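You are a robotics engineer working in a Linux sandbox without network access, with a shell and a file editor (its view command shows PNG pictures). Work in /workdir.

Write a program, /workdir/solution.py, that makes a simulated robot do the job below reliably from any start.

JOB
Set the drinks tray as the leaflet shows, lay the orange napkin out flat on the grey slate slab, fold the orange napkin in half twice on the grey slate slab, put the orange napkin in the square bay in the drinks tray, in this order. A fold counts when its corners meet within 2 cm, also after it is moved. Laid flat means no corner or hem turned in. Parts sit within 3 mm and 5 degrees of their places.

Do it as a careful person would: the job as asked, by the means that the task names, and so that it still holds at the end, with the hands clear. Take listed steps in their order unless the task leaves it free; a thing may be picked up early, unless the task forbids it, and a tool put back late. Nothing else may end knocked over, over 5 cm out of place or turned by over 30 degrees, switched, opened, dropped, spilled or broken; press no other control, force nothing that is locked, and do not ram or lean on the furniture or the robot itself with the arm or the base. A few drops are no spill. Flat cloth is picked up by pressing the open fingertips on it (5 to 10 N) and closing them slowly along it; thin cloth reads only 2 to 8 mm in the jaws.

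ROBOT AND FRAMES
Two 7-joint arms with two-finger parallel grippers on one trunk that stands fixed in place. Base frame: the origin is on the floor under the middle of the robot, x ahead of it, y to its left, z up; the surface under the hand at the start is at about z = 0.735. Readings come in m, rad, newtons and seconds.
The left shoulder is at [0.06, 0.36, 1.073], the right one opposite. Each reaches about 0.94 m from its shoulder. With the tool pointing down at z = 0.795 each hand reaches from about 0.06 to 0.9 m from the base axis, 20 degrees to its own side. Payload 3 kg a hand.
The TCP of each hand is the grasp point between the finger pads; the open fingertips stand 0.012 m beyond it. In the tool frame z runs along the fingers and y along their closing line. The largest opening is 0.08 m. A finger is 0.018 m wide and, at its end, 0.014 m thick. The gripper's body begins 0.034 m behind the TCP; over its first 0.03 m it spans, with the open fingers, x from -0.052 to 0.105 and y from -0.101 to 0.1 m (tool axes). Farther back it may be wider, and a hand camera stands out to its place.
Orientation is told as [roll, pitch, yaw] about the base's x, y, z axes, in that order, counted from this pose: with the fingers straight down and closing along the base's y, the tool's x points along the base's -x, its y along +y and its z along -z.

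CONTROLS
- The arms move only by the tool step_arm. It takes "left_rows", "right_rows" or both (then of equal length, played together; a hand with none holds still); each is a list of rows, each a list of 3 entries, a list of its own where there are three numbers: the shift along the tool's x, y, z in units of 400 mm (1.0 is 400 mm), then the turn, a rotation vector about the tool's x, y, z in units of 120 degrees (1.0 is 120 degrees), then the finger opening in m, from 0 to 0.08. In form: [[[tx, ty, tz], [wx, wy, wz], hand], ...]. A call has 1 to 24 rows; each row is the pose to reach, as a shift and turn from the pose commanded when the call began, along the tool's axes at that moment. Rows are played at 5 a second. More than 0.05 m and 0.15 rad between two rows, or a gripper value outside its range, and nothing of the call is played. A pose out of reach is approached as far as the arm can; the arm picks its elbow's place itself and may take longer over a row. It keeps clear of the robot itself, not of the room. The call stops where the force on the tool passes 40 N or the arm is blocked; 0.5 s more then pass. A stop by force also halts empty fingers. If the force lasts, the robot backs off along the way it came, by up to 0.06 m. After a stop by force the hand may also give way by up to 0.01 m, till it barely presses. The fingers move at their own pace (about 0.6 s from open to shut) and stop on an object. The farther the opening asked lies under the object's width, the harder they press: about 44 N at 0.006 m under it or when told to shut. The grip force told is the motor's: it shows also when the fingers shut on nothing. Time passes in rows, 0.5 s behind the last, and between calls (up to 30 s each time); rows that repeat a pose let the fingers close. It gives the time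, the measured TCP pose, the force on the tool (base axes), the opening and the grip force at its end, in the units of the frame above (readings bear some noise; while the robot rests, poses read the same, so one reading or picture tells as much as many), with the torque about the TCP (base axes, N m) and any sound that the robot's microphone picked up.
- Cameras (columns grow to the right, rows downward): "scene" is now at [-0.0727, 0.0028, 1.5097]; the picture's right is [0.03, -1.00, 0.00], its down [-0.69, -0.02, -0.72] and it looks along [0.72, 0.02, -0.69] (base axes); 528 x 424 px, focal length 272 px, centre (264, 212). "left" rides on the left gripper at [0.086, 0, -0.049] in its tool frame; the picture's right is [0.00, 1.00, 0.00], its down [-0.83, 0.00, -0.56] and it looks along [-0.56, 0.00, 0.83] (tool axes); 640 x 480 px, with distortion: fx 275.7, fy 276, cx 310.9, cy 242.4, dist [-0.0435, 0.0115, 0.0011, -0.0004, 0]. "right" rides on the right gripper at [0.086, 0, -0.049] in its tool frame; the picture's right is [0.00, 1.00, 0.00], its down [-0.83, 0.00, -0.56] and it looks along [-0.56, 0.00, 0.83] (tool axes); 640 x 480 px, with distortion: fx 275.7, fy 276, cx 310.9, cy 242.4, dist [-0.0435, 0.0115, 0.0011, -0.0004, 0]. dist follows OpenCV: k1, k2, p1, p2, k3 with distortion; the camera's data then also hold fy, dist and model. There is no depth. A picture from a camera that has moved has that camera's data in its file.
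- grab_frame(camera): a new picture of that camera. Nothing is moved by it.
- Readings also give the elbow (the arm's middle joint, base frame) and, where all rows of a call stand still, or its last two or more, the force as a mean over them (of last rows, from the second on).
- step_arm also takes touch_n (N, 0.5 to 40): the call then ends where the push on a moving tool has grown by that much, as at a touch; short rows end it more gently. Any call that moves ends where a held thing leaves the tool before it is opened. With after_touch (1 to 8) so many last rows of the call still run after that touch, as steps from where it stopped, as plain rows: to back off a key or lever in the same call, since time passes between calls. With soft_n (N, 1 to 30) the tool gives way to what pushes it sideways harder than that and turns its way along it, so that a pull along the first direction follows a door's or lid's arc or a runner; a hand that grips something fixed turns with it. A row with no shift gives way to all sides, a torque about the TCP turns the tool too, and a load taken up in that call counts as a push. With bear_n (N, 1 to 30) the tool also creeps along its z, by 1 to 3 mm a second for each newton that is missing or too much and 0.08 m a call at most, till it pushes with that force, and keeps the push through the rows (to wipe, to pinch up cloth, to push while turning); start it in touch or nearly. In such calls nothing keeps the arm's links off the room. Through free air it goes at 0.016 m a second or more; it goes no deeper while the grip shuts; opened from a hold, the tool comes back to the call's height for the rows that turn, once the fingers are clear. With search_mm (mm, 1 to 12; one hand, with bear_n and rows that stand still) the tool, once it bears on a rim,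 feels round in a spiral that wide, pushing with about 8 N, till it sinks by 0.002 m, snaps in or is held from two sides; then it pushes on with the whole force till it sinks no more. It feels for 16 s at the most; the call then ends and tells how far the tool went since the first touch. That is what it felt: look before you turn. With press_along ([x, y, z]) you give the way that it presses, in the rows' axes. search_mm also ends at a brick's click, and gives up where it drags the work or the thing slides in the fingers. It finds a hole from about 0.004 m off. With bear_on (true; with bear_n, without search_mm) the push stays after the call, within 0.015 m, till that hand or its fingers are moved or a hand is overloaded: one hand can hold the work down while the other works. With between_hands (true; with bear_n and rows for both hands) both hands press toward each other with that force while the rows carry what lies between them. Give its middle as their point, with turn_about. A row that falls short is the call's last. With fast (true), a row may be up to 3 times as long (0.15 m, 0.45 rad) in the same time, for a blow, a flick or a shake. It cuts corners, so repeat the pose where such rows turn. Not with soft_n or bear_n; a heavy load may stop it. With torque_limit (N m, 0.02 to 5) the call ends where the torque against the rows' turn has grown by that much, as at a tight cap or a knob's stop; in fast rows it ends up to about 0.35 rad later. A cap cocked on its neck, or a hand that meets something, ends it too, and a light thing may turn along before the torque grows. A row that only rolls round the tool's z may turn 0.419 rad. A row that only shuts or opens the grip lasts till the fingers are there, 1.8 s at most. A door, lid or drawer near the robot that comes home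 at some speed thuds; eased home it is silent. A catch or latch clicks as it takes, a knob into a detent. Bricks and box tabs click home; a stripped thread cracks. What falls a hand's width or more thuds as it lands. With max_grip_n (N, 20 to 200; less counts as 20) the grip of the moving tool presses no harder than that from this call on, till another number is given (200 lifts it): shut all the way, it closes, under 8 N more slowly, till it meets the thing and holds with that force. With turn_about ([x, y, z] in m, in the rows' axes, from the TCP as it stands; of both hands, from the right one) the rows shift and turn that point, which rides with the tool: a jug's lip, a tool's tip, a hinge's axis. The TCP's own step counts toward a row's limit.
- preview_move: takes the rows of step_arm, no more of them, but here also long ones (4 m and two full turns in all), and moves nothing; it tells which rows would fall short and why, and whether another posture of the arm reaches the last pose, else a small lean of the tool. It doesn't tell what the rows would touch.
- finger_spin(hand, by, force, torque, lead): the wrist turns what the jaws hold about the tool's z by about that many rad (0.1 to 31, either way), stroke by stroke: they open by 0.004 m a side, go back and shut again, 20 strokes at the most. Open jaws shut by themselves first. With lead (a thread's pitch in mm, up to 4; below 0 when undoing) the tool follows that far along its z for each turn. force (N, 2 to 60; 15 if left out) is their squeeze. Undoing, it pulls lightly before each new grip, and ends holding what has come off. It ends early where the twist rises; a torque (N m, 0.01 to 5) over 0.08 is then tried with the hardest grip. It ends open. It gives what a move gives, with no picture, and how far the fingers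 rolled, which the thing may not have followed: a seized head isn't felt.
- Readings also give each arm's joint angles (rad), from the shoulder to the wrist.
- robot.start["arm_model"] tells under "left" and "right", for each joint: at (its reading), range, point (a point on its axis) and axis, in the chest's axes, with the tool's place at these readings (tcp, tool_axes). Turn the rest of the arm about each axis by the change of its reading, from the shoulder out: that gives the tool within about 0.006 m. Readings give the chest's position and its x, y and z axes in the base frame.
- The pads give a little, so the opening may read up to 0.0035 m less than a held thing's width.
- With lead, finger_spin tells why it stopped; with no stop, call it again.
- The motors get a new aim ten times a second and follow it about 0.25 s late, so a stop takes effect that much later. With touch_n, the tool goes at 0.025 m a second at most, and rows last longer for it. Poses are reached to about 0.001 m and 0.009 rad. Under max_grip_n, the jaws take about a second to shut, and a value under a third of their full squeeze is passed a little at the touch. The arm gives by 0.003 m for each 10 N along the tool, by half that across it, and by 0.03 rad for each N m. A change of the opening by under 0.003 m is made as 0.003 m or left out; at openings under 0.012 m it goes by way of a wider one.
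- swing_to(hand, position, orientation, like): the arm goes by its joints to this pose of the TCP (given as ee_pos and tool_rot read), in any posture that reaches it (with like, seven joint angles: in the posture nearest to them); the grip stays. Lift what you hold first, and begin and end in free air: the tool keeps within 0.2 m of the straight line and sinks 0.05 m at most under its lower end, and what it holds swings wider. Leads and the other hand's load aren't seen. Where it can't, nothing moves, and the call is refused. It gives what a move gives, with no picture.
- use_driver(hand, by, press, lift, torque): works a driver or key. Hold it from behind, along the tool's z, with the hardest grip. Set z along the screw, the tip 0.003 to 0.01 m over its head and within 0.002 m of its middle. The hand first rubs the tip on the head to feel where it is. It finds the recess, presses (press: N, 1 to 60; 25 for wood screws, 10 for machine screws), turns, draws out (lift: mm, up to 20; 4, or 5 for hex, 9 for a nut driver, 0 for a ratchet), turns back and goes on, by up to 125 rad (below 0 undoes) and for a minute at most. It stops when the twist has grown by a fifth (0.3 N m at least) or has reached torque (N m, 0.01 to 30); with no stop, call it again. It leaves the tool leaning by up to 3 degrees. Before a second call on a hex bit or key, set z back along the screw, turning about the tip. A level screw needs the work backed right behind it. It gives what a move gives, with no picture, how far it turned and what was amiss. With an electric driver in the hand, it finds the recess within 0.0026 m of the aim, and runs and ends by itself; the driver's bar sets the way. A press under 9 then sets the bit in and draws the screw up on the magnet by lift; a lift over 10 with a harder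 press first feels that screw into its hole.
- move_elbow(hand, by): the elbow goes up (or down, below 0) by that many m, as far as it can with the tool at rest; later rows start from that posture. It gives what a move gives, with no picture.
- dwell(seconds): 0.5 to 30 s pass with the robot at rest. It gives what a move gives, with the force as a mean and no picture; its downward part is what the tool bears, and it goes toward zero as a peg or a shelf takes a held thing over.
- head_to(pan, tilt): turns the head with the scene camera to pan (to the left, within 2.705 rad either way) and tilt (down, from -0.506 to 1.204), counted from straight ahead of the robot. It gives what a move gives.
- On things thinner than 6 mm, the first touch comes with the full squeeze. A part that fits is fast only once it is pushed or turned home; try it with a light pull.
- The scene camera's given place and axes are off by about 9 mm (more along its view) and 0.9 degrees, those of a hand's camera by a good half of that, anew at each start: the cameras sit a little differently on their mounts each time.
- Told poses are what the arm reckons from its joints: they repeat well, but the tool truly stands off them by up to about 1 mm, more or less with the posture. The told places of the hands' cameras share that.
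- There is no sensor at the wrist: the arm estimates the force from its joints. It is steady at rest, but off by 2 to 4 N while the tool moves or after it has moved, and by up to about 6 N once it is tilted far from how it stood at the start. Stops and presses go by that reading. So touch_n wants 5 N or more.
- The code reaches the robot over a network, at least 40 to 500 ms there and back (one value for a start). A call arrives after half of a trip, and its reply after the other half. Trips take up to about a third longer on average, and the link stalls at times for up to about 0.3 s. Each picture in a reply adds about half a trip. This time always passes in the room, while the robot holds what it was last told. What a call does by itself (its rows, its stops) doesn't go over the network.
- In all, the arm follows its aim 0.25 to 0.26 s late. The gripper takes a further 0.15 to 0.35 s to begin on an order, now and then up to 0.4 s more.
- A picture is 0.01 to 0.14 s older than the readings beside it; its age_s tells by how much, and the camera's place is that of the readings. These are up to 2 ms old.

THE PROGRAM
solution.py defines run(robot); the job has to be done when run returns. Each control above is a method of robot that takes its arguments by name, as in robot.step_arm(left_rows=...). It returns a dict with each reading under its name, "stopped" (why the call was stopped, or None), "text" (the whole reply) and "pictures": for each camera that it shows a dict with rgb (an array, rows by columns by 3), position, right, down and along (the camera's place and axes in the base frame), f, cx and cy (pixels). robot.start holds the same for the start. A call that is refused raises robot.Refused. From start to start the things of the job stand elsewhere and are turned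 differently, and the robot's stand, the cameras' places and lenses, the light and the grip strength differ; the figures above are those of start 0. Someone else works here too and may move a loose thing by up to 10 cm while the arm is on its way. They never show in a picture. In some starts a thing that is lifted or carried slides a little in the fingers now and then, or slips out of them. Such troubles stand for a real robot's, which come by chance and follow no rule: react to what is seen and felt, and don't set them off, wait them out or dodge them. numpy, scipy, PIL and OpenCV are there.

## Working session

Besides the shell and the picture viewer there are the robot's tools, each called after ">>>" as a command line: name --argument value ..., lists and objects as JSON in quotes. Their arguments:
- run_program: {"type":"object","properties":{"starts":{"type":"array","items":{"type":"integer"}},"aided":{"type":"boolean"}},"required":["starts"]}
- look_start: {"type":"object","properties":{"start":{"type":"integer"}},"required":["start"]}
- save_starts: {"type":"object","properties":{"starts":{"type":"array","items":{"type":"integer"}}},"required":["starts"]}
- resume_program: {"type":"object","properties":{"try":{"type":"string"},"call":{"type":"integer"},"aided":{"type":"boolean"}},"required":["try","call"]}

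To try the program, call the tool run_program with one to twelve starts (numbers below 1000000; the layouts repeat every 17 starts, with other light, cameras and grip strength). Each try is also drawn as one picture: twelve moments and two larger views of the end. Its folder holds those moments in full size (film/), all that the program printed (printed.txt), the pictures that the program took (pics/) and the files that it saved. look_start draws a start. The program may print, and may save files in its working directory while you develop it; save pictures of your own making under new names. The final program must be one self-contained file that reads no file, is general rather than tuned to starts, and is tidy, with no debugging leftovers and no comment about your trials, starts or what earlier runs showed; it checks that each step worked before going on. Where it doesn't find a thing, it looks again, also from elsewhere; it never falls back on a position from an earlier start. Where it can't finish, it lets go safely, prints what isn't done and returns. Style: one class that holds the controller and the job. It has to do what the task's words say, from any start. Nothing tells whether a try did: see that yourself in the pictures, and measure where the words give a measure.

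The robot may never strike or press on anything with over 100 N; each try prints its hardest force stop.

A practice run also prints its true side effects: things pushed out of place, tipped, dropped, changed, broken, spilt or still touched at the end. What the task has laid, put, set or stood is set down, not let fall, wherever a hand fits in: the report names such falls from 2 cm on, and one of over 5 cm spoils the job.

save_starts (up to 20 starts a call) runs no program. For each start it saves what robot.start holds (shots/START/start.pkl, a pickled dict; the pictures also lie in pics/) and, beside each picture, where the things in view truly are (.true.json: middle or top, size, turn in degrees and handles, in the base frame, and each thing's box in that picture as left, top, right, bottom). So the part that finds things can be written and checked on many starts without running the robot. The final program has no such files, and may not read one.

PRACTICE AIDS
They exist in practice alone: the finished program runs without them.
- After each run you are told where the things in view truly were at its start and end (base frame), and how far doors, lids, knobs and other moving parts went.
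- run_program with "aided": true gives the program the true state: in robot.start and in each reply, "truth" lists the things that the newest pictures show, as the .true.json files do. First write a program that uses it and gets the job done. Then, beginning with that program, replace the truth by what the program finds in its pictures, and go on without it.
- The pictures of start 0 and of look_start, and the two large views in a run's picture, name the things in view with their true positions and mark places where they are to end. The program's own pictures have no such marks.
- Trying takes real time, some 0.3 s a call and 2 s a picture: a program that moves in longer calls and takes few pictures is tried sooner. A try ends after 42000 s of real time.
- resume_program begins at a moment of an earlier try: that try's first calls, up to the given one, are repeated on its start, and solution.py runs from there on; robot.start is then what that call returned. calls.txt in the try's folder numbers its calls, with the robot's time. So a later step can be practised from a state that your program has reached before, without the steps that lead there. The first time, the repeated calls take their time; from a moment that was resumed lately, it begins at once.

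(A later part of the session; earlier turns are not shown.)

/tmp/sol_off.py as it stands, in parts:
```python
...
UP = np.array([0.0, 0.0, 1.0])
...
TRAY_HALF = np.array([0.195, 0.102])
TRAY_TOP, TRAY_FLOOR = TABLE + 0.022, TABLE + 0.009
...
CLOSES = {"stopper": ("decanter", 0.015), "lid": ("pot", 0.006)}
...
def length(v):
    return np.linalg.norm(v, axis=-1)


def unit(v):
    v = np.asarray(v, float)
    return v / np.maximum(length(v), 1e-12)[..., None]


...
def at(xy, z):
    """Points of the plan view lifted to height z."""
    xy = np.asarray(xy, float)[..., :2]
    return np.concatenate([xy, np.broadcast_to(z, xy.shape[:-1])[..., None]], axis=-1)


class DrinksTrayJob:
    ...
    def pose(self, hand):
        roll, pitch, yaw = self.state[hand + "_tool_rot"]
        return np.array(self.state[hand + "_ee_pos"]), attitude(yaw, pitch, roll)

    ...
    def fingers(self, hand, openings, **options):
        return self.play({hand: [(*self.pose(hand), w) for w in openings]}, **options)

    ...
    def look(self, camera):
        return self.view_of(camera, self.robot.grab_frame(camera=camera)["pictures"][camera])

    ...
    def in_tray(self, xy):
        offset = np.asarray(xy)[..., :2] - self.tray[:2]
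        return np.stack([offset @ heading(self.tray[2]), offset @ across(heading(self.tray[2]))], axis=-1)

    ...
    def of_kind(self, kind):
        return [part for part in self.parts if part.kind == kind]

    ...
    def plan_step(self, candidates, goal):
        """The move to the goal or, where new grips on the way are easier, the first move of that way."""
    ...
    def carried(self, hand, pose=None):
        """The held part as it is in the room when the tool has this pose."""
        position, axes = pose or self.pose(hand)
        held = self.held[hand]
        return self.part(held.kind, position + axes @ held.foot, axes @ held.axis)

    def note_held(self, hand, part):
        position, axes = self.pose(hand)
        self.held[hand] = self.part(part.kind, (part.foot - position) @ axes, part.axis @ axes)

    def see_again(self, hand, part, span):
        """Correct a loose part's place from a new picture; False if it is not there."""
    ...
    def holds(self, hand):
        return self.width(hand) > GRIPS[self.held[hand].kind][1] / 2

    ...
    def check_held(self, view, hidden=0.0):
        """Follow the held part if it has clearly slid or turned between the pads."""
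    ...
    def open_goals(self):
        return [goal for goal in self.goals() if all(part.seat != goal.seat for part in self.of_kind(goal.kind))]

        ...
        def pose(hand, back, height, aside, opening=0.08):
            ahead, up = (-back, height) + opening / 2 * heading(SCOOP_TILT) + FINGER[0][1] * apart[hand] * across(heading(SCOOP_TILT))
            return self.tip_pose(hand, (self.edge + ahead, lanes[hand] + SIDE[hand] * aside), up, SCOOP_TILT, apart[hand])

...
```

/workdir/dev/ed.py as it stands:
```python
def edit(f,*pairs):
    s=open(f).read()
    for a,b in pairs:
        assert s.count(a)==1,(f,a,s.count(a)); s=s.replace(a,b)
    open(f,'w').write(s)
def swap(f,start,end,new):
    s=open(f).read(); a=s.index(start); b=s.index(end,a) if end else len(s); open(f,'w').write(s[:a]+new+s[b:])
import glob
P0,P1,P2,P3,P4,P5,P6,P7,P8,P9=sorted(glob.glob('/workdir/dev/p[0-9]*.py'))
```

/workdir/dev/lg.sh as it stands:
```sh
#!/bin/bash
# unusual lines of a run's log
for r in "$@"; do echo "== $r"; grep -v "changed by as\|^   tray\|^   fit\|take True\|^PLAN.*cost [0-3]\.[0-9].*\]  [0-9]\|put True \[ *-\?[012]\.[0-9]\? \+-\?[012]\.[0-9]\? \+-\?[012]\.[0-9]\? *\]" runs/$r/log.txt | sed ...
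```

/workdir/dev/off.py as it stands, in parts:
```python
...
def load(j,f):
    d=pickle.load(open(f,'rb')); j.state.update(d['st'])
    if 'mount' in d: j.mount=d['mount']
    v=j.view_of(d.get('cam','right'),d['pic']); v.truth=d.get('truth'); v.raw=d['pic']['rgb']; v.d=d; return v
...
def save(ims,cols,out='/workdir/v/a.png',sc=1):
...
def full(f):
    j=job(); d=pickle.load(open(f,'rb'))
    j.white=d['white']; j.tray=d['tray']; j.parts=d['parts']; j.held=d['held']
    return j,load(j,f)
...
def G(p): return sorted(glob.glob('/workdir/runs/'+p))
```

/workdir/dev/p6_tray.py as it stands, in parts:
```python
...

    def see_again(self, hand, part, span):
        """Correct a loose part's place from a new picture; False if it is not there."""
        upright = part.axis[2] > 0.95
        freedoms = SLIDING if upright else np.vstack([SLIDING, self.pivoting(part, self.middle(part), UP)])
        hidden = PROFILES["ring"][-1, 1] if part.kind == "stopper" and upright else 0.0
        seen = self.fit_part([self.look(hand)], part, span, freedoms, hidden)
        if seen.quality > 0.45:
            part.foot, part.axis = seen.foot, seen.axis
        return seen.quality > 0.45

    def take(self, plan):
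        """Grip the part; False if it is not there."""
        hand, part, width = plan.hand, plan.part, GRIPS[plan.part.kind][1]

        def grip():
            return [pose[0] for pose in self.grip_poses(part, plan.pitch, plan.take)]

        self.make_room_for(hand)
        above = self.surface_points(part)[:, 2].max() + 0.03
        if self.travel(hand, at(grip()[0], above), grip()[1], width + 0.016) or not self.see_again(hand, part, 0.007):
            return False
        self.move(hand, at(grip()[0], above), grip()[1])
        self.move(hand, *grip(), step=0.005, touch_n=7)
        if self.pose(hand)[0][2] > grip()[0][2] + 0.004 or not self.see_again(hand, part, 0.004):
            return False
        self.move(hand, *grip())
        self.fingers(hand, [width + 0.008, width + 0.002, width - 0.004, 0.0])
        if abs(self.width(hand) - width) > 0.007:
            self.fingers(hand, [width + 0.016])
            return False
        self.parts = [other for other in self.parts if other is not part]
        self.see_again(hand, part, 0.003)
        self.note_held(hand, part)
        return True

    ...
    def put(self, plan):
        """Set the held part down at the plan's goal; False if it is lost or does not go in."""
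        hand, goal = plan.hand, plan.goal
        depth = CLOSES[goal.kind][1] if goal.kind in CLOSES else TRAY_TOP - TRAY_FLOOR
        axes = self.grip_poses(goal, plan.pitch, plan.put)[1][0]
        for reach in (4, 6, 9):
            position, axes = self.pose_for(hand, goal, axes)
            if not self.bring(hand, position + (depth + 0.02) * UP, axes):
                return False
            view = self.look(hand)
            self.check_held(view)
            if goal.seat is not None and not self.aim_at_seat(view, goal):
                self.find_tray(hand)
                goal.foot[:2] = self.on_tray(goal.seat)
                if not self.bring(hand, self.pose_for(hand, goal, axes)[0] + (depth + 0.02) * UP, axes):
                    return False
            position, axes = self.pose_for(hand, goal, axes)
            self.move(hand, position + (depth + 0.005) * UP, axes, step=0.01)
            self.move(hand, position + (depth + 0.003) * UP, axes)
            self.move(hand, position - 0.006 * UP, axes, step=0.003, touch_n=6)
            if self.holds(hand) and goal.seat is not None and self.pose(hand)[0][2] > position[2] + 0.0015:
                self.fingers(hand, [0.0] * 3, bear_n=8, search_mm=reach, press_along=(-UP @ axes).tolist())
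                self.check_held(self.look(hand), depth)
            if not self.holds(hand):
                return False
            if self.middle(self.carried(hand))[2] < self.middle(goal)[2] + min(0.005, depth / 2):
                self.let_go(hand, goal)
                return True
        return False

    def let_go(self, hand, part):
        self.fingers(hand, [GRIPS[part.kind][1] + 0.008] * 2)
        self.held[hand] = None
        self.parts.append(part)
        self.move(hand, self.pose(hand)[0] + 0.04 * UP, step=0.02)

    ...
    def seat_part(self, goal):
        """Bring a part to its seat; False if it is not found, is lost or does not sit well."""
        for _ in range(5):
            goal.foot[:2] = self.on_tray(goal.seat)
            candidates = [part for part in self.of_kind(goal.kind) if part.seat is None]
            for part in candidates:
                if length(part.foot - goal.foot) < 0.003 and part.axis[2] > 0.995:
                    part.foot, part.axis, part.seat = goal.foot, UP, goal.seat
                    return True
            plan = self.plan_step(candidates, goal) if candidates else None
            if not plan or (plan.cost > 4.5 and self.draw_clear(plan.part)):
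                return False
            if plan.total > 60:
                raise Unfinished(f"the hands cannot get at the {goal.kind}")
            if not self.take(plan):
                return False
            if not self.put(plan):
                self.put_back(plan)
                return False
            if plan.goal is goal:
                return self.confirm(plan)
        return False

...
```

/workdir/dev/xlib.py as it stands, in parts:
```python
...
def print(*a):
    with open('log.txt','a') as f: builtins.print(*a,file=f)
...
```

```bash
cd /workdir; cat > /tmp/a.py <<'E'
import pickle,glob,re
for f in sorted(glob.glob('/workdir/runs/04*/*p[gsdpl]*.pkl')+glob.glob('/workdir/runs/038*/*p[gsdpl]*.pkl')):
    st=pickle.load(open(f,'rb'))['st']; t=st['text']
    x=[l for l in t.split('\n') if not re.match(r'(time_s|left_|right_|chest|head)',l)]
    ks=[k for k in st if not re.match(r'(time_s|left_|right_|chest|head|arm_model|text|truth|stopped)',k)]
    if any('since' in l or 'sank' in l or 'sunk' in l or 'touch' in l for l in x): print(f[14:],[l[:260] for l in x if 'truth' not in l][:3],ks)
E
python3 /tmp/a.py | cut -c1-420 | grep -v stopper | head -40
```

```text
038_start82/047pglass.pkl ["right joints allow a turn about the tool's z of: [4.189, -1.92]", 'the right tool went since the first touch: [-0.0014, -0.0021, -0.0002]', 'stopped in row 3 (right hand): it sank and bears again, or is held from two sides; the commanded pose is now the measured one'] ["right joints allow a turn about the tool's z of", "left joints allow a turn about the tool's z of", 'the right tool went 
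038_start83/052pglass.pkl ["right joints allow a turn about the tool's z of: [3.491, -2.793]", 'the right tool went since the first touch: [-0.0002, 0.0005, -0.0028]'] ["right joints allow a turn about the tool's z of", "left joints allow a turn about the tool's z of", 'the right tool went since the first touch']
038_start84/061pglass.pkl ["right joints allow a turn about the tool's z of: [3.316, -2.618]", 'the right tool went since the first touch: [0.0002, 0.0039, -0.0011]'] ["right joints allow a turn about the tool's z of", "left joints allow a turn about the tool's z of", 'the right tool went since the first touch']
038_start85/030ppot.pkl ['right hand out of reach, approached as far as the arm can: row 3 (row 3: the arm is stretched; short by 0.0 m and 0.0 rad)', "right joints allow a turn about the tool's z of: [5.236, -0.873]", 'the right tool went since the first touch: [-0.0049, -0.0012, 0.0002]'] ["right joints allow a turn about the tool's z of", "left joints allow a turn about the tool's z of", 'right hand out of reach, 
038_start85/038plid.pkl ['right hand out of reach, approached as far as the arm can: row 3 (row 3: the arm is stretched; short by 0.0 m and 0.0 rad)', "right joints allow a turn about the tool's z of: [0.0, 0.0]", 'the right tool went since the first touch: [-0.0006, 0.002, -0.0004]'] ["right joints allow a turn about the tool's z of", "left joints allow a turn about the tool's z of", 'right hand out of reach, approa
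038_start85/049pglass.pkl ['left hand out of reach, approached as far as the arm can: row 3 (row 3: the arm is stretched; short by 0.0 m and 0.0 rad)', "left joints allow a turn about the tool's z of: [1.745, -4.014]", 'the left tool went since the first touch: [-0.0008, -0.0074, -0.0035]'] ["right joints allow a turn about the tool's z of", "left joints allow a turn about the tool's z of", 'right hand out of reach, 
038_start87/046pglass.pkl ['left hand out of reach, approached as far as the arm can: row 3 (row 3: the arm is stretched; short by 0.0 m and 0.0 rad)', "left joints allow a turn about the tool's z of: [0.0, 0.0]", 'the left tool went since the first touch: [0.0019, -0.0004, -0.0009]'] ["right joints allow a turn about the tool's z of", "left joints allow a turn about the tool's z of", 'the right tool went since the f
038_start87/067pglass.pkl ["right joints allow a turn about the tool's z of: [0.873, -5.411]", 'the right tool went since the first touch: [-0.0015, 0.006, -0.0018]'] ["right joints allow a turn about the tool's z of", "left joints allow a turn about the tool's z of", 'the right tool went since the first touch', 'left hand out of reach, approached as far as the arm can', 'the left tool went since the first touch']
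038_start88/043pglass.pkl ["right joints allow a turn about the tool's z of: [2.967, -2.793]", 'the right tool went since the first touch: [0.0028, 0.0064, 0.0005]'] ["right joints allow a turn about the tool's z of", "left joints allow a turn about the tool's z of", 'the right tool went since the first touch']
038_start93/040pglass.pkl ['right hand out of reach, approached as far as the arm can: row 3 (row 3: the arm is stretched; short by 0.0 m and 0.0 rad)', "right joints allow a turn about the tool's z of: [0.0, 0.0]", 'the right tool went since the first touch: [0.0012, 0.0073, -0.0034]'] ["right joints allow a turn about the tool's z of", "left joints allow a turn about the tool's z of", 'right hand out of reach, appr
038_start93/042pglass.pkl ['right hand out of reach, approached as far as the arm can: row 3 (row 3: the arm is stretched; short by 0.0 m and 0.0 rad)', "right joints allow a turn about the tool's z of: [1.571, -0.349]", 'the right tool went since the first touch: [-0.0003, 0.003, -0.0016]'] ["right joints allow a turn about the tool's z of", "left joints allow a turn about the tool's z of", 'right hand out of reach,
038_start93/048pglass.pkl ["right joints allow a turn about the tool's z of: [2.967, -2.967]", 'the right tool went since the first touch: [0.0019, 0.0023, -0.0004]'] ["right joints allow a turn about the tool's z of", "left joints allow a turn about the tool's z of", 'right hand out of reach, approached as far as the arm can', 'the right tool went since the first touch']
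041_start119/050pglass.pkl ["left joints allow a turn about the tool's z of: [2.793, -3.142]", 'the left tool went since the first touch: [0.001, -0.0023, -0.0133]', 'stopped in row 3 (left hand): it sank and bears again, or is held from two sides; the commanded pose is now the measured one'] ["right joints allow a turn about the tool's z of", "left joints allow a turn about the tool's z of", 'the right tool went sin
041_start119/071pglass.pkl ["right joints allow a turn about the tool's z of: [2.443, -3.665]", 'the right tool went since the first touch: [0.0015, -0.0018, -0.003]', 'stopped in row 3 (right hand): it sank and bears again, or is held from two sides; the commanded pose is now the measured one'] ["right joints allow a turn about the tool's z of", "left joints allow a turn about the tool's z of", 'the right tool went 
041_start120/046pglass.pkl ['right hand out of reach, approached as far as the arm can: row 3 (row 3: the arm is stretched; short by 0.0 m and 0.0 rad)', "right joints allow a turn about the tool's z of: [4.189, -1.571]", 'the right tool went since the first touch: [-0.0019, 0.0018, -0.0039]'] ["right joints allow a turn about the tool's z of", "left joints allow a turn about the tool's z of", 'the right tool went si
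041_start122/072pglass.pkl ["right joints allow a turn about the tool's z of: [2.967, -3.316]", 'the right tool went since the first touch: [-0.0027, 0.0032, -0.004]'] ["right joints allow a turn about the tool's z of", "left joints allow a turn about the tool's z of", 'the right tool went since the first touch']
041_start122/074pglass.pkl ["right joints allow a turn about the tool's z of: [2.967, -3.316]", 'the right tool went since the first touch: [-0.0063, -0.0027, -0.004]'] ["right joints allow a turn about the tool's z of", "left joints allow a turn about the tool's z of", 'the right tool went since the first touch']
041_start122/096pglass.pkl ["right joints allow a turn about the tool's z of: [1.396, -4.538]", 'the right tool went since the first touch: [-0.0013, -0.0039, -0.0013]', 'stops so far: 1, the hardest at 42 N'] ["right joints allow a turn about the tool's z of", "left joints allow a turn about the tool's z of", 'the right tool went since the first touch', 'stops so far']
041_start122/098pglass.pkl ["right joints allow a turn about the tool's z of: [1.396, -4.538]", 'the right tool went since the first touch: [-0.0048, 0.0005, -0.0009]', 'stops so far: 1, the hardest at 42 N'] ["right joints allow a turn about the tool's z of", "left joints allow a turn about the tool's z of", 'the right tool went since the first touch', 'stops so far']
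041_start122/100pglass.pkl ["right joints allow a turn about the tool's z of: [1.396, -4.538]", 'the right tool went since the first touch: [-0.0032, -0.0045, 0.0005]', 'stops so far: 1, the hardest at 42 N'] ["right joints allow a turn about the tool's z of", "left joints allow a turn about the tool's z of", 'the right tool went since the first touch', 'stops so far']
041_start122/120pglass.pkl ["right joints allow a turn about the tool's z of: [0.873, -5.411]", 'the right tool went since the first touch: [-0.0018, 0.0011, -0.0003]', 'stops so far: 2, the hardest at 44 N'] ["right joints allow a turn about the tool's z of", "left joints allow a turn about the tool's z of", 'the right tool went since the first touch', 'stops so far']
041_start122/122pglass.pkl ["right joints allow a turn about the tool's z of: [0.873, -5.411]", 'the right tool went since the first touch: [-0.0042, -0.0051, 0.0001]', 'stops so far: 2, the hardest at 44 N'] ["right joints allow a turn about the tool's z of", "left joints allow a turn about the tool's z of", 'the right tool went since the first touch', 'stops so far']
041_start122/124pglass.pkl ["right joints allow a turn about the tool's z of: [0.873, -5.411]", 'the right tool went since the first touch: [-0.0041, -0.0033, -0.0005]', 'stops so far: 2, the hardest at 44 N'] ["right joints allow a turn about the tool's z of", "left joints allow a turn about the tool's z of", 'the right tool went since the first touch', 'stops so far']
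041_start122/144pglass.pkl ['right hand out of reach, approached as far as the arm can: row 3 (row 3: the arm is stretched; short by 0.0 m and 0.0 rad)', "right joints allow a turn about the tool's z of: [0.0, 0.0]", 'the right tool went since the first touch: [0.0002, 0.0014, -0.0001]'] ["right joints allow a turn about the tool's z of", "left joints allow a turn about the tool's z of", 'the right tool went since th
041_start122/146pglass.pkl ['right hand out of reach, approached as far as the arm can: row 3 (row 3: the arm is stretched; short by 0.0 m and 0.0 rad)', "right joints allow a turn about the tool's z of: [0.0, -0.349]", 'the right tool went since the first touch: [0.0002, 0.0038, -0.001]'] ["right joints allow a turn about the tool's z of", "left joints allow a turn about the tool's z of", 'the right tool went since 
041_start122/148pglass.pkl ['right hand out of reach, approached as far as the arm can: row 3 (row 3: the arm is stretched; short by 0.0 m and 0.0 rad)', "right joints allow a turn about the tool's z of: [0.175, -0.175]", 'the right tool went since the first touch: [0.0006, 0.0035, -0.001]'] ["right joints allow a turn about the tool's z of", "left joints allow a turn about the tool's z of", 'the right tool went sinc
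041_start122/171pglass.pkl ["right joints allow a turn about the tool's z of: [2.618, -3.665]", 'the right tool went since the first touch: [-0.0008, -0.0044, -0.0005]', 'stops so far: 3, the hardest at 59 N'] ["right joints allow a turn about the tool's z of", "left joints allow a turn about the tool's z of", 'the right tool went since the first touch', 'stops so far', 'right hand out of reach, approached as far as 
041_start122/173pglass.pkl ["right joints allow a turn about the tool's z of: [2.618, -3.665]", 'the right tool went since the first touch: [0.0035, -0.0035, -0.0009]', 'stops so far: 3, the hardest at 59 N'] ["right joints allow a turn about the tool's z of", "left joints allow a turn about the tool's z of", 'the right tool went since the first touch', 'stops so far', 'right hand out of reach, approached as far as t
041_start122/175pglass.pkl ["right joints allow a turn about the tool's z of: [2.618, -3.665]", 'the right tool went since the first touch: [0.0049, -0.0028, -0.0001]', 'stops so far: 3, the hardest at 59 N'] ["right joints allow a turn about the tool's z of", "left joints allow a turn about the tool's z of", 'the right tool went since the first touch', 'stops so far', 'right hand out of reach, approached as far as t
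041_start122/198pglass.pkl ['right hand out of reach, approached as far as the arm can: row 3 (row 3: the arm is stretched; short by 0.0 m and 0.0 rad)', "right joints allow a turn about the tool's z of: [0.0, 0.0]", 'the right tool went since the first touch: [-0.0006, 0.0049, 0.0002]'] ["right joints allow a turn about the tool's z of", "left joints allow a turn about the tool's z of", 'the right tool went since th
041_start122/200pglass.pkl ['right hand out of reach, approached as far as the arm can: row 3 (row 3: the arm is stretched; short by 0.0 m and 0.0 rad)', "right joints allow a turn about the tool's z of: [2.618, -3.316]", 'the right tool went since the first touch: [-0.0044, -0.001, -0.0011]'] ["right joints allow a turn about the tool's z of", "left joints allow a turn about the tool's z of", 'the right tool went si
041_start122/202pglass.pkl ['right hand out of reach, approached as far as the arm can: row 3 (row 3: the arm is stretched; short by 0.0 m and 0.0 rad)', "right joints allow a turn about the tool's z of: [0.0, -0.175]", 'the right tool went since the first touch: [0.0004, 0.0028, -0.0004]'] ["right joints allow a turn about the tool's z of", "left joints allow a turn about the tool's z of", 'the right tool went since
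041_start122/225pglass.pkl ["right joints allow a turn about the tool's z of: [2.443, -3.316]", 'the right tool went since the first touch: [-0.0012, -0.0079, -0.0042]', 'stops so far: 5, the hardest at 59 N'] ["right joints allow a turn about the tool's z of", "left joints allow a turn about the tool's z of", 'the right tool went since the first touch', 'stops so far', 'right hand out of reach, approached as far as 
041_start122/227pglass.pkl ["right joints allow a turn about the tool's z of: [2.443, -3.491]", 'the right tool went since the first touch: [-0.0045, -0.004, -0.0023]', 'stops so far: 5, the hardest at 59 N'] ["right joints allow a turn about the tool's z of", "left joints allow a turn about the tool's z of", 'the right tool went since the first touch', 'stops so far', 'right hand out of reach, approached as far as t
041_start122/229pglass.pkl ['right hand out of reach, approached as far as the arm can: row 3 (row 3: the arm is stretched; short by 0.0 m and 0.0 rad)', "right joints allow a turn about the tool's z of: [2.443, -3.491]", 'the right tool went since the first touch: [-0.005, -0.0031, -0.0029]'] ["right joints allow a turn about the tool's z of", "left joints allow a turn about the tool's z of", 'the right tool went si
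041_start122/252pglass.pkl ["right joints allow a turn about the tool's z of: [2.967, -3.491]", 'the right tool went since the first touch: [-0.0016, -0.005, -0.0089]', 'stops so far: 5, the hardest at 59 N'] ["right joints allow a turn about the tool's z of", "left joints allow a turn about the tool's z of", 'the right tool went since the first touch', 'stops so far', 'right hand out of reach, approached as far as t
041_start122/280pglass.pkl ["right joints allow a turn about the tool's z of: [3.665, -3.316]", 'the right tool went since the first touch: [-0.003, -0.003, -0.0015]', 'stops so far: 7, the hardest at 59 N'] ["right joints allow a turn about the tool's z of", "left joints allow a turn about the tool's z of", 'the right tool went since the first touch', 'stops so far', 'right hand out of reach, approached as far as th
041_start122/282pglass.pkl ["right joints allow a turn about the tool's z of: [3.491, -3.316]", 'the right tool went since the first touch: [0.0026, -0.0034, -0.0016]', 'stops so far: 8, the hardest at 59 N'] ["right joints allow a turn about the tool's z of", "left joints allow a turn about the tool's z of", 'the right tool went since the first touch', 'stops so far', 'right hand out of reach, approached as far as t
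041_start122/284pglass.pkl ["right joints allow a turn about the tool's z of: [3.665, -3.316]", 'the right tool went since the first touch: [-0.005, -0.0012, -0.0031]', 'stops so far: 8, the hardest at 59 N'] ["right joints allow a turn about the tool's z of", "left joints allow a turn about the tool's z of", 'the right tool went since the first touch', 'stops so far', 'right hand out of reach, approached as far as t
041_start126/060pglass.pkl ["right joints allow a turn about the tool's z of: [2.967, -3.665]", 'the right tool went since the first touch: [-0.0009, -0.0025, -0.0027]'] ["right joints allow a turn about the tool's z of", "left joints allow a turn about the tool's z of", 'the right tool went since the first touch']
```

```bash
cd /workdir; cat > /tmp/a.py <<'E'
exec(open('/workdir/dev/off.py').read())
for n in (92,116,140):
    f=G(f'041_start122/{n:03d}*.pkl')[0]
    j,v=full(f)
    goal=j.open_goals()[0]
    c=[p for p in j.of_kind('glass') if p.seat is None and p.axis[2]<.9]
    for g in j.open_goals():
        p=j.plan_step(c,g); print(n,g.foot,c[0].foot,c[0].axis,p.hand,round(p.cost,1),round(p.total,1),np.degrees([p.pitch,p.take,p.put]),p.goal.foot,p.goal.axis)
ims=[]
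for n in (89,90,91):
    f=G(f'041_start122/{n:03d}*.pkl')[0]; j,v=full(f); ims.append(v.raw)
save(ims,3,sc=.8)
E
python3 /tmp/a.py | cut -c1-300
```

```text
92 [ 0.805 -0.204  0.744] [ 0.7898 -0.2051  0.7556] [ 0.8731 -0.0165  0.4872] right 3.4 7.6 [  60.  -172.5  112.5] [0.55   0.0876 0.735 ] [0. 0. 1.]
92 [ 0.7376 -0.1521  0.744 ] [ 0.7898 -0.2051  0.7556] [ 0.8731 -0.0165  0.4872] right 3.4 4.5 [  60.  -172.5  112.5] [0.55   0.0876 0.735 ] [0. 0. 1.]
92 [ 0.7411 -0.208   0.744 ] [ 0.7898 -0.2051  0.7556] [ 0.8731 -0.0165  0.4872] right 3.4 3.4 [  60.  -172.5 -172.5] [ 0.7411 -0.208   0.744 ] [0. 0. 1.]
116 [ 0.8053 -0.2041  0.744 ] [ 0.7938 -0.2055  0.7549] [0.7536 0.0618 0.6544] right 5.6 10.1 [  50. -165.  120.] [0.55   0.0876 0.735 ] [0. 0. 1.]
116 [ 0.7379 -0.1522  0.744 ] [ 0.7938 -0.2055  0.7549] [0.7536 0.0618 0.6544] right 6.4 6.4 [  47.5 -165.  -150. ] [ 0.7379 -0.1522  0.744 ] [0. 0. 1.]
116 [ 0.7414 -0.2081  0.744 ] [ 0.7938 -0.2055  0.7549] [0.7536 0.0618 0.6544] right 5.6 5.6 [  50.  -165.  -172.5] [ 0.7414 -0.2081  0.744 ] [0. 0. 1.]
140 [ 0.8052 -0.2042  0.744 ] [ 0.7891 -0.2053  0.7564] [0.8773 0.0408 0.4781] right 11.0 11.0 [  62.5 -157.5 -150. ] [ 0.8052 -0.2042  0.744 ] [0. 0. 1.]
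140 [ 0.7378 -0.1523  0.744 ] [ 0.7891 -0.2053  0.7564] [0.8773 0.0408 0.4781] right 5.7 6.7 [  62.5 -157.5   82.5] [ 0.55   -0.0625  0.735 ] [0. 0. 1.]
140 [ 0.7413 -0.2082  0.744 ] [ 0.7891 -0.2053  0.7564] [0.8773 0.0408 0.4781] right 5.7 5.7 [  62.5 -157.5 -180. ] [ 0.7413 -0.2082  0.744 ] [0. 0. 1.]
```

View /workdir/v/a.png

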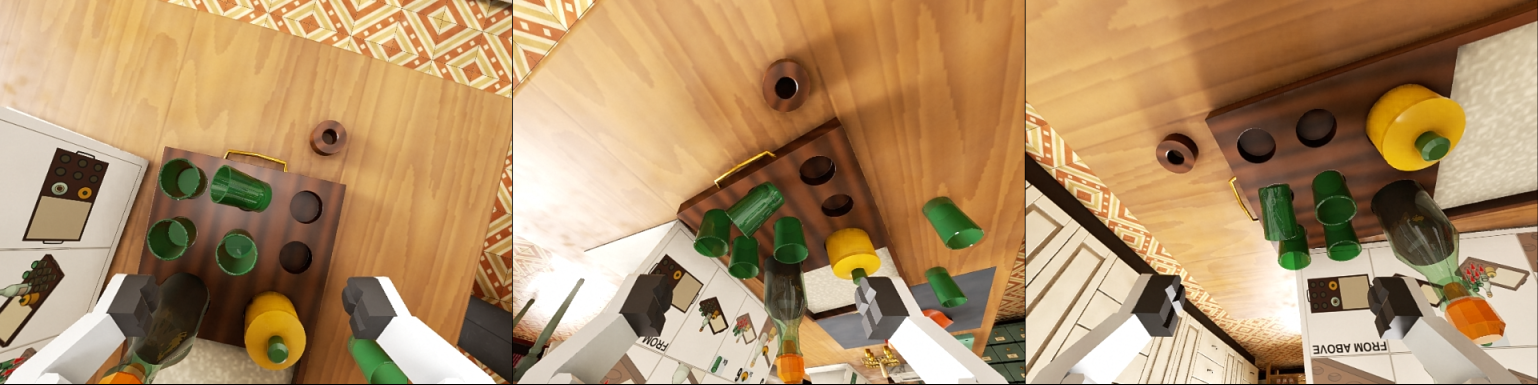

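```bash
cd /workdir; cat > /tmp/e.py <<'E'
exec(open('/workdir/dev/ed.py').read())
edit(P6,('''    def see_again(self, hand, part, span):
        """Correct a loose part's place from a new picture; False if it is not there."""''','''    def see_again(self, hand, part, span, doubt=0.0):
        """Correct a loose part's place from a new picture, less so in depth where that is in doubt; False if it is not there."""'''),
('''            part.foot, part.axis = seen.foot, seen.axis
''','''            ahead = unit(at(np.cross(self.pose(hand)[1][:, 1], UP), 0.0))
            part.foot, part.axis = seen.foot - doubt * upright * ((seen.foot - part.foot) @ ahead) * ahead, seen.axis
'''),
('self.see_again(hand, part, 0.004)','self.see_again(hand, part, 0.004, 0.6)'),
('self.see_again(hand, part, 0.003)','self.see_again(hand, part, 0.003, 0.8)'),
('''            if self.holds(hand) and goal.seat is not None and self.pose(hand)[0][2] > position[2] + 0.0015:
                self.fingers(hand, [0.0] * 3, bear_n=8, search_mm=reach, press_along=(-UP @ axes).tolist())
                self.check_held(self.look(hand), depth)
''','''            if self.holds(hand) and goal.seat is not None and self.pose(hand)[0][2] > position[2] + 0.0015:
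                self.feel_for_seat(hand, goal, reach)
                self.check_held(self.look(hand), depth)
'''),
('''    def let_go(self, hand, part):''','''    def feel_for_seat(self, hand, goal, reach):
        """Search round with the held part; as long as that stays on the rim, it slides up in the fingers as they sink."""
        before = self.carried(hand)
        found = self.fingers(hand, [0.0] * 3, bear_n=8, search_mm=reach, press_along=(-UP @ self.pose(hand)[1]).tolist())
        if not found and goal.kind not in CLOSES and before.foot[2] > goal.foot[2] + 0.005:
            self.note_held(hand, self.part(goal.kind, at(self.carried(hand).foot, TRAY_TOP), before.axis))

    def let_go(self, hand, part):'''),
('''            for part in candidates:
                if length(part.foot - goal.foot) < 0.003''','''            candidates = [part for part in candidates if np.all(np.abs(self.in_tray(part.foot)) < TRAY_HALF)] or candidates
            for part in candidates:
                if length(part.foot - goal.foot) < 0.003'''))
E
python3 /tmp/e.py
cat > /tmp/a.py <<'E'
import pickle,glob,numpy as np
last=None
for f in sorted(glob.glob('/workdir/runs/041_start128/*.pkl')):
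    d=pickle.load(open(f,'rb')); T=[t for t in d['truth'] or [] if t['name']=='walnut drinks tray']
    if T:
        c=(T[0]['centre'][:2],T[0]['yaw'])
        if c!=last: print(f[-16:],d['st']['time_s'],c)
        last=c
E
python3 /tmp/a.py | head -20; W=200 dev/lg.sh 041_start128 | head -24; cat dev/lq.py
```

```text
art128/001sv.pkl 11.4 ([0.803, -0.017], 87.0)
t128/051ppot.pkl 300.9 ([0.801, -0.021], 85.0)
== 041_start128
SWING right True [ 0.38 -0.56  1.03] True [-0.58 -0.48  0.03  2.66  0.01  0.95 -0.79] [ 0.  0. -0.] None
SURVEY 69.4 [ 0.8026 -0.0154  1.5131] pot(0.65,-0.33)0.69 lid(0.57,-0.36)0.69 gla(0.56,0.10)0.77 gla(0.56,-0.05)0.72 gla(0.62,-0.25)0.72 gla(0.64,0.02)0.69 gla(0.55,-0.20)0.65 gla(0.60,-0.13)0.63 dec(
PLAN pot right cost 1.0 [-2. 75. 45.] [ 0.6504 -0.3316  0.735 ] [ 0.75   -0.0754  0.744 ] RELAY [0. 0. 1.] 130.0
PLAN pot left cost 11.7 [  22. -150.  158.] [ 0.75   -0.0754  0.744 ] [0.8548 0.0177 0.744 ]  156.2
  !left [-104.9  -93.3   54.7] 186.4 197.1 [0.7499, -0.0763, 0.88] [-0.002, 0.396, -2.62] [1.4, 1.6, 0.5] 0.0177 0.0 row 4 (left hand): the held thing left the tool; the comman []
 put False [105.8  94.7   1.1] 187.3 197.6 [0.75, -0.0763, 0.8799] [-0.002, 0.396, -2.622] [1.5, 1.6, 0.5] 0.0 17.6  []
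TUMBLED 46 pot [ 0.745  -0.0805  0.76  ] [0.0079 0.005  1.    ] q 0.98 v 0.65 [-0.3  2.  -0.4] tilt 1 0 6
SURVEY 252.7 [ 0.8026 -0.0155  1.5133] dec(0.76,0.02)0.00 sto(0.76,0.02)0.00 lid(0.57,-0.36)0.74 gla(0.56,0.10)0.74 gla(0.62,-0.25)0.73 gla(0.56,-0.05)0.70 gla(0.64,0.02)0.68 gla(0.55,-0.20)0.64 gla(0
PLAN pot left cost 11.7 [  22. -150.  158.] [ 0.7485 -0.0751  0.7425] [0.8545 0.0176 0.744 ]  252.7
SLID 50 pot [-2.5976  0.      6.2883] [0.7 0.2 0.2]
  !left [-0.5 -3.9 -5. ] 300.9 315.3 [0.8542, 0.0125, 0.7972] [0.017, 0.377, 2.754] [0.5, -8.8, 9.1] 0.053 18.8  ['left: row 3 (row 3: the arm is stretched; short by 0.0 m and 0.0 rad)']
 put True [1.3 5.7 1.1] 304.4 319.8 [0.8552, 0.0185, 0.831] [0.009, 0.372, 2.759] [1.9, 2.3, 1.9] 0.0642 0.0  []
SITS 52 pot False [1.3 5.7 1.1]
SWING left True [0.38 0.56 1.03] True [-0.58 -0.48  0.02  2.66  0.02  0.96 -0.8 ] [-0.  0. -0.] None
SITS 54 pot True [0.1 0.9 1.1]
PLAN lid right cost 1.1 [-2. 45. 45.] [ 0.566 -0.365  0.735] [ 0.75   -0.0794  0.744 ] RELAY [0. 0. 1.] 326.1
  !right [-0.7 -4.9 -1.3] 566.8 623.2 [0.7523, 0.1422, 0.8036] [-0.012, -0.363, 0.86] [4.9, -0.2, 6.4] 0.0351 21.4  []
SLID 93 glass [-1.8941 -0.     -1.9963] [4.2 7.9 1.4]
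  !right [ 1.   0.4 -2.5] 588.9 671.1 [0.7506, 0.1443, 0.802] [-0.013, -0.4, 0.853] [4.8, -2.3, 7.6] 0.0351 21.3  []
  !right [ 8.  -3.7 -1.5] 611.1 718.6 [0.7575, 0.1409, 0.8013] [-0.012, -0.393, 0.854] [-0.6, 3.6, 8.4] 0.0351 21.5  []
 put False [ -2.3  12.4 -12.9] 611.1 719.5 [0.7575, 0.1409, 0.8013] [-0.012, -0.393, 0.854] [-0.6, 3.6, 8.4] 0.0351 21.5  []
 put True [ 6.6 13.5  0.1] 624.1 733.5 [0.6147, -0.2541, 0.8209] [-0.005, -0.391, 0.916] [-0.5, 0.1, -1.0] 0.045 0.0  []
SURVEY 676.5 [ 0.8004 -0.0188  1.4824] dec(0.76,0.02)0.00 sto(0.76,0.02)0.00 pot(0.85,0.01)0.00 lid(0.85,0.01)0.00 gla(0.87,0.08)0.00 gla(0.88,0.14)0.00 gla(0.81,0.09)0.00 gla(0.81,0.14)0.00 gla(0.75,
# one-line cloth log
import sys,re,subprocess,glob
for r in sorted(sum((glob.glob(f'/workdir/runs/{a}*') for a in sys.argv[1:]),[]),key=lambda r:(r.split('_')[0],int(r.split('start')[1]))):
    t=subprocess.run(['python3','/workdir/dev/lp.py',r.split('/')[-1]],capture_output=True,text=True).stdout
    t=re.sub(r'INIT \[.*?\] \[.*?\] ([\d]+)\.\d',r' t\1',t)
    def g(m):
        v=list(map(int,m.group(1).split())); return m.group(0) if len(v)!=6 else '' if v[0]>150 else f'<{v[0]},{v[1]}>' if v[2]>100 else f'<{v[5]}>'
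    t=re.sub(r'\[([\d ]+)\]',g,t); t=re.sub(r'\n(\d+):0\.',r'|\1:.',t); t=t.replace('DRAW','D').replace('LAY_','').replace('TURN','T').replace(' 1111','').replace('0.','.').replace('OUT t ','t').replace('OUT c ','c')
    print(re.sub(' +',' ',t.strip().replace('== ','').replace('_start','/').replace('\n','|')).replace(' |','|'))
```

```bash
cd /workdir; python3 dev/lq.py 041 | cut -c1-1500; cat dev/t_dec.py dev/t_trace.py | head -70
```

```text
041/118 t508|99:.3 0001 OPEN p2.2 t254~0 p1.8 S289 L.73 c221~0 p1.8 S226 H.86 L.69|106:.73 D|107:.96 FOLD D|108:.96|113:.49 <6,9> T|114:.5 <7,8>|115:.49 <7,9> FOLD D|116:.5 <8,8>|121:.26 1101 <13> MIS stow|122:.26 1101 OPEN p2.2 t282~4 p2.2 S299 L.77 c230~0 p2.2 S234 H.83 L.69|129:.74 D|130:.96 FOLD D|131:.94 !r(lost)|136:.5 <10,14> T|137:.5 <10,14>|138:.49 <10,14> FOLD D|139:.5 1110 <11,15>|144:.26 <6> STOW T|145:.26 <5> D|146:.26 <7> <7> END
041/119 t536|85:.31 0001 OPEN p1.7 t286~1 p1.8 S323 L.70 c241~0 p1.8 S236 H.84 L.75|92:.79 D|93:.97 FOLD D|94:.97|99:.5 <8,10> T|100:.5 <8,9>|101:.5 <8,9> FOLD D|102:.51 <8,9>|107:.26 <10> MIS stow|108:.26 OPEN p1.8 t294~2 !r(lost) p1.8 S321 L.68 c234~1 p1.8 S227 H.70 L.70|115:.74 D|116:.93 D|117:.95 D|118:.93 D|119:.96 D|120:.93 TAKE p1.8 p2.1 S227 H.87 L.75|125:.79 D|126:.99 FOLD D|127:.97|132:.53 <5,10> T|133:.51 <5,10>|134:.52 <5,10> FOLD D|135:.53 1110 <5,16>|140:.26 <16> STOW T|141:.27 <15>|142:.26 <15> D|143:.27 <19> 0111 <16> END
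041/120 t459|80:.28 0001 OPEN p2.2 t274~1 p1.9 S302 L.78 c227~1 p1.7 S231 H.86 L.75|87:.76 D|88:.96 FOLD D|89:.94|94:.49 <5,11> T|95:.49 <4,11>|96:.49 <4,11> FOLD D|97:.5 0111 <4,11>|102:.27 1101 <14> MIS stow|103:.27 1101 OPEN p2.0 t279~2 p2.2 S310 L.83 c229~0 p2.2 S234 H.88 L.71|110:.73 D|111:.96 FOLD D|112:.94 MIS right scoop>pinches|114:.89 D|115:.96 D|116:.95|121:.5 <9,10> T|122:.5 <10,10>|123:.49 <9,11> FOLD D|124:.5 <10,11>|129:.26 <13> STOW T|130:.26 <12> D|131:.26 <14> <12> END
041/121 t499|79:.3 0010 OPEN p2.2 t294~2 p2.2 S315 L.77 c230~0 p2.2 S236 H.87 L.73|86:.75 D|87:.98 FOLD D|88:.96|93:.48 1011 <37,54> MIS fold>folded|94:.48 1011 OPEN p2.0 t278~1 p1.6 S300 L.46 c221~1 p1.8 S233 H.88 L.71|101:.74 1011 D|102:.97 1011 WIPE|103:.97 1011 TAKE p2.2 p1.8 S235 H.86 L.73|108:.75 1011 D|109:.97 1011 WIPE|110:.97 1011 TAKE p2.2 p1.8 S236 H.93 L.75|115:.76 1011 D|116:.98 1011 WIPE|117:.98 1011 FOLD D|118:.96 1011|123:.49 1011 <7,24> MIS fold>folded|124:.49 1011 OPEN p2.0 t261~21 p2.2 S311 L.44 c175~2 p2.2 S210 H.64 L.56|131:.57 1011 D|132:.8 0111 OPEN p2.2 t283~13 p2.2 S313 L.77 c220~1 p2.2 S225 H.78 L.61|139:.62 0011 D|140:.84 0011 WIPE|141:.82 1011 TAKE p9.4 p2.2 S211 H.78 L.60|146:.6 0011 D|147:.84 0011 WIPE|148:.84 0011 OPEN p9.9 t305~21 p1.3 S336 L.49 c202~8 p2.3 S208 H.78 L.58|155:.61 D|156:.82 D|157:.82 D|158:.82 D|159:.83 OPEN p1.8 t276~38 p6.5 S298 L.44 c170~2 p2.2 t334~2 p2.2 S336 L.67 c238~7 p5.9 S236 H.90 L.67|170:.7 1101 D|171:.95 1101 WIPE|172:.97 D|173:.95 FOLD D Not done: fold the napkin twice, put the napkin in the bay (time) END
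041/122
041/123 t424|79:.4 1010 OPEN p2.0 t276~23 p2.0 S295 L.38 c154~0 p2.0 t307~9 p2.4 S337 L.50 c179~2 p2.4 S193 H.25 H.26 H.26 H.26 L.47 !r(arm)|93:.44 0110 OPEN p2.7 t213~6 p2.4 t290~10 p1.2 S331 L.52 c204~1 p2.0 S222 H.59 L.61|102:.66 D|103:.96 1101 WIPE|104:.97 FOLD D|105:.94|110:.51 <8,15> T|111:.5 <8,15>|112:.51 <8,16> FOLD D|113:.49 1110 <7,26>|118:.27 1011 <19> MIS stow|119:.27 1011 OPEN p.0 MIS left pinch>pinch>pinches|120:.27 1011 OPEN p2.0 t136~115 p2.0 t247~9 p1.7 S278 L.56 c140~16 p1.7 t238~95 p2.0 S241 L.67 c138~43 p1.9 t235~12 p2.0 S273 L.39 c191~4 p2.0 S200 H.55 H.54 H.54 H.55 L.84 !r(arm)|140:.83 0010 D|141:.83 0111 WIPE|142:.84 0110 OPEN p2.7 t242~0 p2.0 S280 L.45 c157~65 p9.9 t273~8 p2.0 MIS left take_next_corner>hang>hang>pinches|149:.23 0010 OPEN p3.1 t218~1 p2.0 t278~23 p2.4 S319 L.43 c160~9 p2.0 t290~5 p2.4 S323 L.72 c227~1 p2.4 S224 H.68 L.65|162:.68 1001 D|163:.93 1011 WIPE|164:.95 1011 TAKE p2.0 p2.0 S228 H.68 L.67|169:.72 1101 D Not done: lay the napkin out flat, fold the napkin twice, put the napkin in the bay (time) END
041/124 t529|89:.25 0001 OPEN p.6 t285~1 p2.1 S305 L.76 c238~0 p2.1 S235 H.87 L.70|96:.74 D|97:.97 FOLD D|98:.94|103:.5 <7,15> T|104:.49 <7,15>|105:.49 <7,15> FOLD D|106:.5 <7,15>|111:.26 <17> MIS stow|112:.26 OPEN p1.9 t291~4 p2.1 S313 L.50 c193~0 p2.1 S234 H.88 L.70|119:.75 D|120:.97 FOLD D|121:.93|126:.48 <13,25> T|127:.49 <14,25>|128:.49 <14,24> FOLD D|129:.5 1110 <14,31>|134:.26 <15> STOW T|135:.26 <16>|136:.27 <15> D|137:.27 <16> <13> END
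041/125
041/126 t390|79:.26 0001 OPEN p2.5 t282~3 p2.2 S308 L.77 c228~0 p1.6 S233 H.72 L.72|86:.77 D|87:.97 FOLD D|88:.95|93:.49 <5,9> T|94:.49 <5,9>|95:.49 <4,9> FOLD D|96:.5 <3,9>|101:.26 <10> MIS stow|102:.26 OPEN p2.0 t273~5 p1.8 S318 L.56 c179~0 p2.0 S226 H.61 L.52|109:.57 1011 D|110:.75 0011 OPEN p2.0 t275~21 t279~16 p2.1 S302 L.60 c183~3 p2.2 S196 H.64 L.52|118:.57 1011 D|119:.75 0011 OPEN p2.1 t296~6 p2.1 S311 L.60 c210~11 p2.2 S226 H.73 L.67|126:.72 D|127:.95 1101 WIPE|128:.96 FOLD D|129:.94|134:.5 <14,24> T|135:.5 <13,25>|136:.49 <14,24> FOLD D|137:.51 0111 <13,27> MIS slide_out|138:.51 0111 <13,27> D|139:.5 <14,25> D|140:.51 0111 <14,32>|145:.28 1101 <32> MIS fold>folded|146:.28 1101 OPEN p2.0 t268~10 p2.0 S286 L.49 c165~4 p2.3 t313~13 p44.9 p1.8 S334 L.69 c213~1 p2.1 S211 H.73 L.67|158:.72 D|159:.96 FOLD D|160:.95 0111|165:.5 1011 <14,21> T|166:.49 <13,20>|167:.5 1101 <13,21> FOLD D|168:.5 0101 <21,32> Not done: fold the napkin twice, put the napkin in the bay (time) END
041/127 t605|100:.33 0101 OPEN p2.4 t249~13 p1.6 S302 L.65 c200~0 p2.0 S229 H.80 L.75|107:.76 D|108:.96 FOLD D|109:.96|114:.5 <1,10> T|115:.49 <2,10>|116:.5 <2,10> FOLD D|117:.5 <3,9>|122:.26 1101 <10> MIS stow|123:.26 1101 OPEN p2.0 t247~1 p2.0 S266 L.67 c236~0 p2.0 S236 H.83 L.72|130:.74 D|131:.96 FOLD D|132:.93|137:.5 <9,10> T|138:.49 <8,10>|139:.49 <8,10> FOLD D|140:.5 1110 <7,23>|145:.26 <11> STOW T|146:.27 <13> D|147:.26 <12> <15> END
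041/128 t810|129:.4 1010 OPEN p2.3 t279~2 p2.1 S311 L.80 c234~0 p2.1 S236 H.80 L.68|136:.71 D|137:.95 FOLD D|138:.93|143:.5 <10,22> T|144:.5 <11,23>|145:.5 <10,22> FOLD D|146:.51 <12,22>|151:.26 1101 <36> MIS stow|152:.26 1101 OPEN p2.1 t227~7 p2.3 S262 L.46 c172~1 p1.8 t336~2 p2.1 S338 L.54 c240~0 p1.8 S233 H.84 L.72|163:.76 D|164:.98 FOLD D|165:.96|170:.49 <16,18> T|171:.49 <16,17>|172:.48 <17,18> FOLD D|173:.48 <14,17>|178:.26 <16> STOW T|179:.27 <16>|180:.27 <16> D|181:.27 <25> <18> END
041/129 t421|80:.31 0001 OPEN p2.6 t224~0 p2.0 S228 L.70 c211~0 p2.0 S216 H.48 H.50 H.47 H.47 L.90 !r(arm)|90:.85 0010 D|91:.94 D|92:.95 1011 WIPE|93:.95 FOLD D|94:.96|99:.51 <7,7> T|100:.51 <6,7>|101:.5 <7,7> FOLD D|102:.5 <6,8>|107:.26 <17> MIS stow|108:.26 OPEN p2.0 t199~4 p3.6 t331~5 p9.2 S338 L.49 c197~0 p2.0 S213 H.73 L.70|117:.73 1011 D|118:.95 1011 WIPE|119:.95 1011 TAKE p2.0 p2.0 S232 H.79 L.72|124:.75 1011 D|125:.95 1011 WIPE|126:.95 1011 TAKE p2.0 p2.0 S232 H.78 L.73|131:.74 1011 D|132:.96 1011 WIPE|133:.96 1011 OPEN p2.0 t305~2 p2.0 S315 L.67 c234~0 p2.0 S235 H.75 L.70|140:.73 1011 D|141:.95 1001 WIPE|142:.96 1011 TAKE p2.0 p2.0 S235 H.78 L.72|147:.73 1011 D|148:.95 1011 WIPE|149:.95 1011 TAKE p2.0 p2.0 S235 H.79 L.72|154:.74 1011 D|155:.96 1011 WIPE|156:.96 1011 OPEN p2.3 t281~2 p.0 p2.3 S303 L.56 c196~1 p2.3 S197 H.53 H.51 H.53 H.54 L.92 !r(arm)|167:.86 1011 D|168:.9 1011 WIPE|169:.9 1011 TAKE p2.3 p5.6 S205 H.69 L.68|174:.7 1011 D|175:.93 1011 WIPE Not done: lay the napkin out flat, fold the napkin twice, put the napkin in the bay (the napkin does not lie flat) END
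# decomposition of the landing error: argv = prefix, fold no., hand
exec(open('/workdir/dev/off.py').read())
F=int(sys.argv[2]); H=sys.argv[3]; rows=[]
f2=lambda a:'(%3d,%3d)'%tuple(np.round(1e3*a[:2]))
print('run   goal-L1   grip(y,depth) tip-goal  L1 landg  L1 wipe  top-tip@down  settles  final  turn')
for r in G(sys.argv[1]+'_start*'):
    L=open(r+'/log.txt').read().split('\n')
    S=[(i,l) for i,l in enumerate(L) if l.startswith('SHOT') and 'open' in l]
    for i,l in enumerate(L):
        if not l.startswith('REL down left'): continue
        k=max(n for n,(a,_) in enumerate(S) if a<i)
        if k+1>=len(S) or (float(S[k+1][1].split()[5])<.4)!=(F==2): continue
        def get(n):
            j,v=full(glob.glob(r+'/%03d*.pkl'%int(S[n][1].split()[1]))[0]); j.__dict__.update({k:x for k,x in pickle.load(open(r+'/state.pk','rb')).items() if k in('slab','stage')})
            return j,v,np.array(truth([v],'napkin')[0]['own_corners'])
        g={}
        for h,n in (('left',k-2),('right',k-1)):
            j,v,A=get(n); j.look=lambda c:v
            try: g[h]=j.far_corner(h,np.array([j.slab[0,0]+.138,j.pose(h)[0][1]+SIDE[h]*.012]))
            except Mishap: g[h]=np.zeros(2)
        j,v,D=get(k); p,a=j.pose(H); tip=p+.012*a[:,2]; E=get(k+1)[2]
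        if F==1:
            side=np.argsort(np.abs(D[:,1]-tip[1]))[:2]; lo,top=sorted(side,key=lambda n:A[n,2])
        else:
            n=k
            while float(S[n][1].split()[5])<.85: n-=1
            C=get(n)[2]; lo,top=sorted(np.argsort(C[:,0])[2:],key=lambda i:C[i,1])
        rel=(D[top]-tip)@a*[1,1,-1]
        row=[g[H]-A[lo,:2],rel[[0,2]],tip[:2]-g[H],(D[lo]-A[lo])[:2],(E[lo]-D[lo])[:2],(D[top]-tip)[:2],(E[top]-D[top]-E[lo]+D[lo])[:2],(E[top]-E[lo])[:2]]; rows.append(row)
        print(r[-3:],*map(f2,row),'%.2f'%bearing(-across(g['left']-g['right'])),'z%d,%d'%(1e3*(A[lo,2]-TABLE),1e3*(E[top,2]-TABLE)))
print('avg',*map(f2,np.mean(rows,0))); print(' sd',*map(f2,np.std(rows,0)))
# t_trace.py run[:n]: corner offsets of the two fold-1 pairs (top minus bottom) through every shot after the last flat moment (before shot n)
import sys,json,glob,numpy as np
for r in sys.argv[1:]:
    S=[]; r,_,last=r.partition(':')
    for l in open(f'/workdir/runs/{r}/log.txt'):
        if l.startswith('SHOT') and last and int(l.split()[1])>int(last): break
        if l.startswith('SHOT') and 'open' in l: S.append([l.split()[1]+l.split()[2][:1],float(l.split()[5]),np.array(json.loads(l[l.index('[['):l.index(']]')+2]))])
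        elif l.startswith('REL') and ':' not in S[-1][0]: S[-1][0]+=':'+l.split()[1]
    k=max(i for i,s in enumerate(S) if s[1]>.88 and s[0][-1]=='t' and ':' not in s[0]); C=S[k][2]
    nr,nl=sorted(np.argsort(C[:,0])[:2],key=lambda i:C[i,1]); fr,fl=sorted(np.argsort(C[:,0])[2:],key=lambda i:C[i,1])
    f=lambda a:'(%d,%d,%d)'%tuple(a)
    print(r,'  L2-L1 L3-L4 [L4-L1]')
    print(' | '.join(s[0]+f(s[2][nr]-s[2][fr])+f(s[2][nl]-s[2][fl])+(f(s[2][fl]-s[2][fr]) if np.linalg.norm(s[2][fl]-s[2][fr])<50 else '') for s in S[k+4:] if s[0][-1] not in 'sm' and 'stow' not in s[0]))
```

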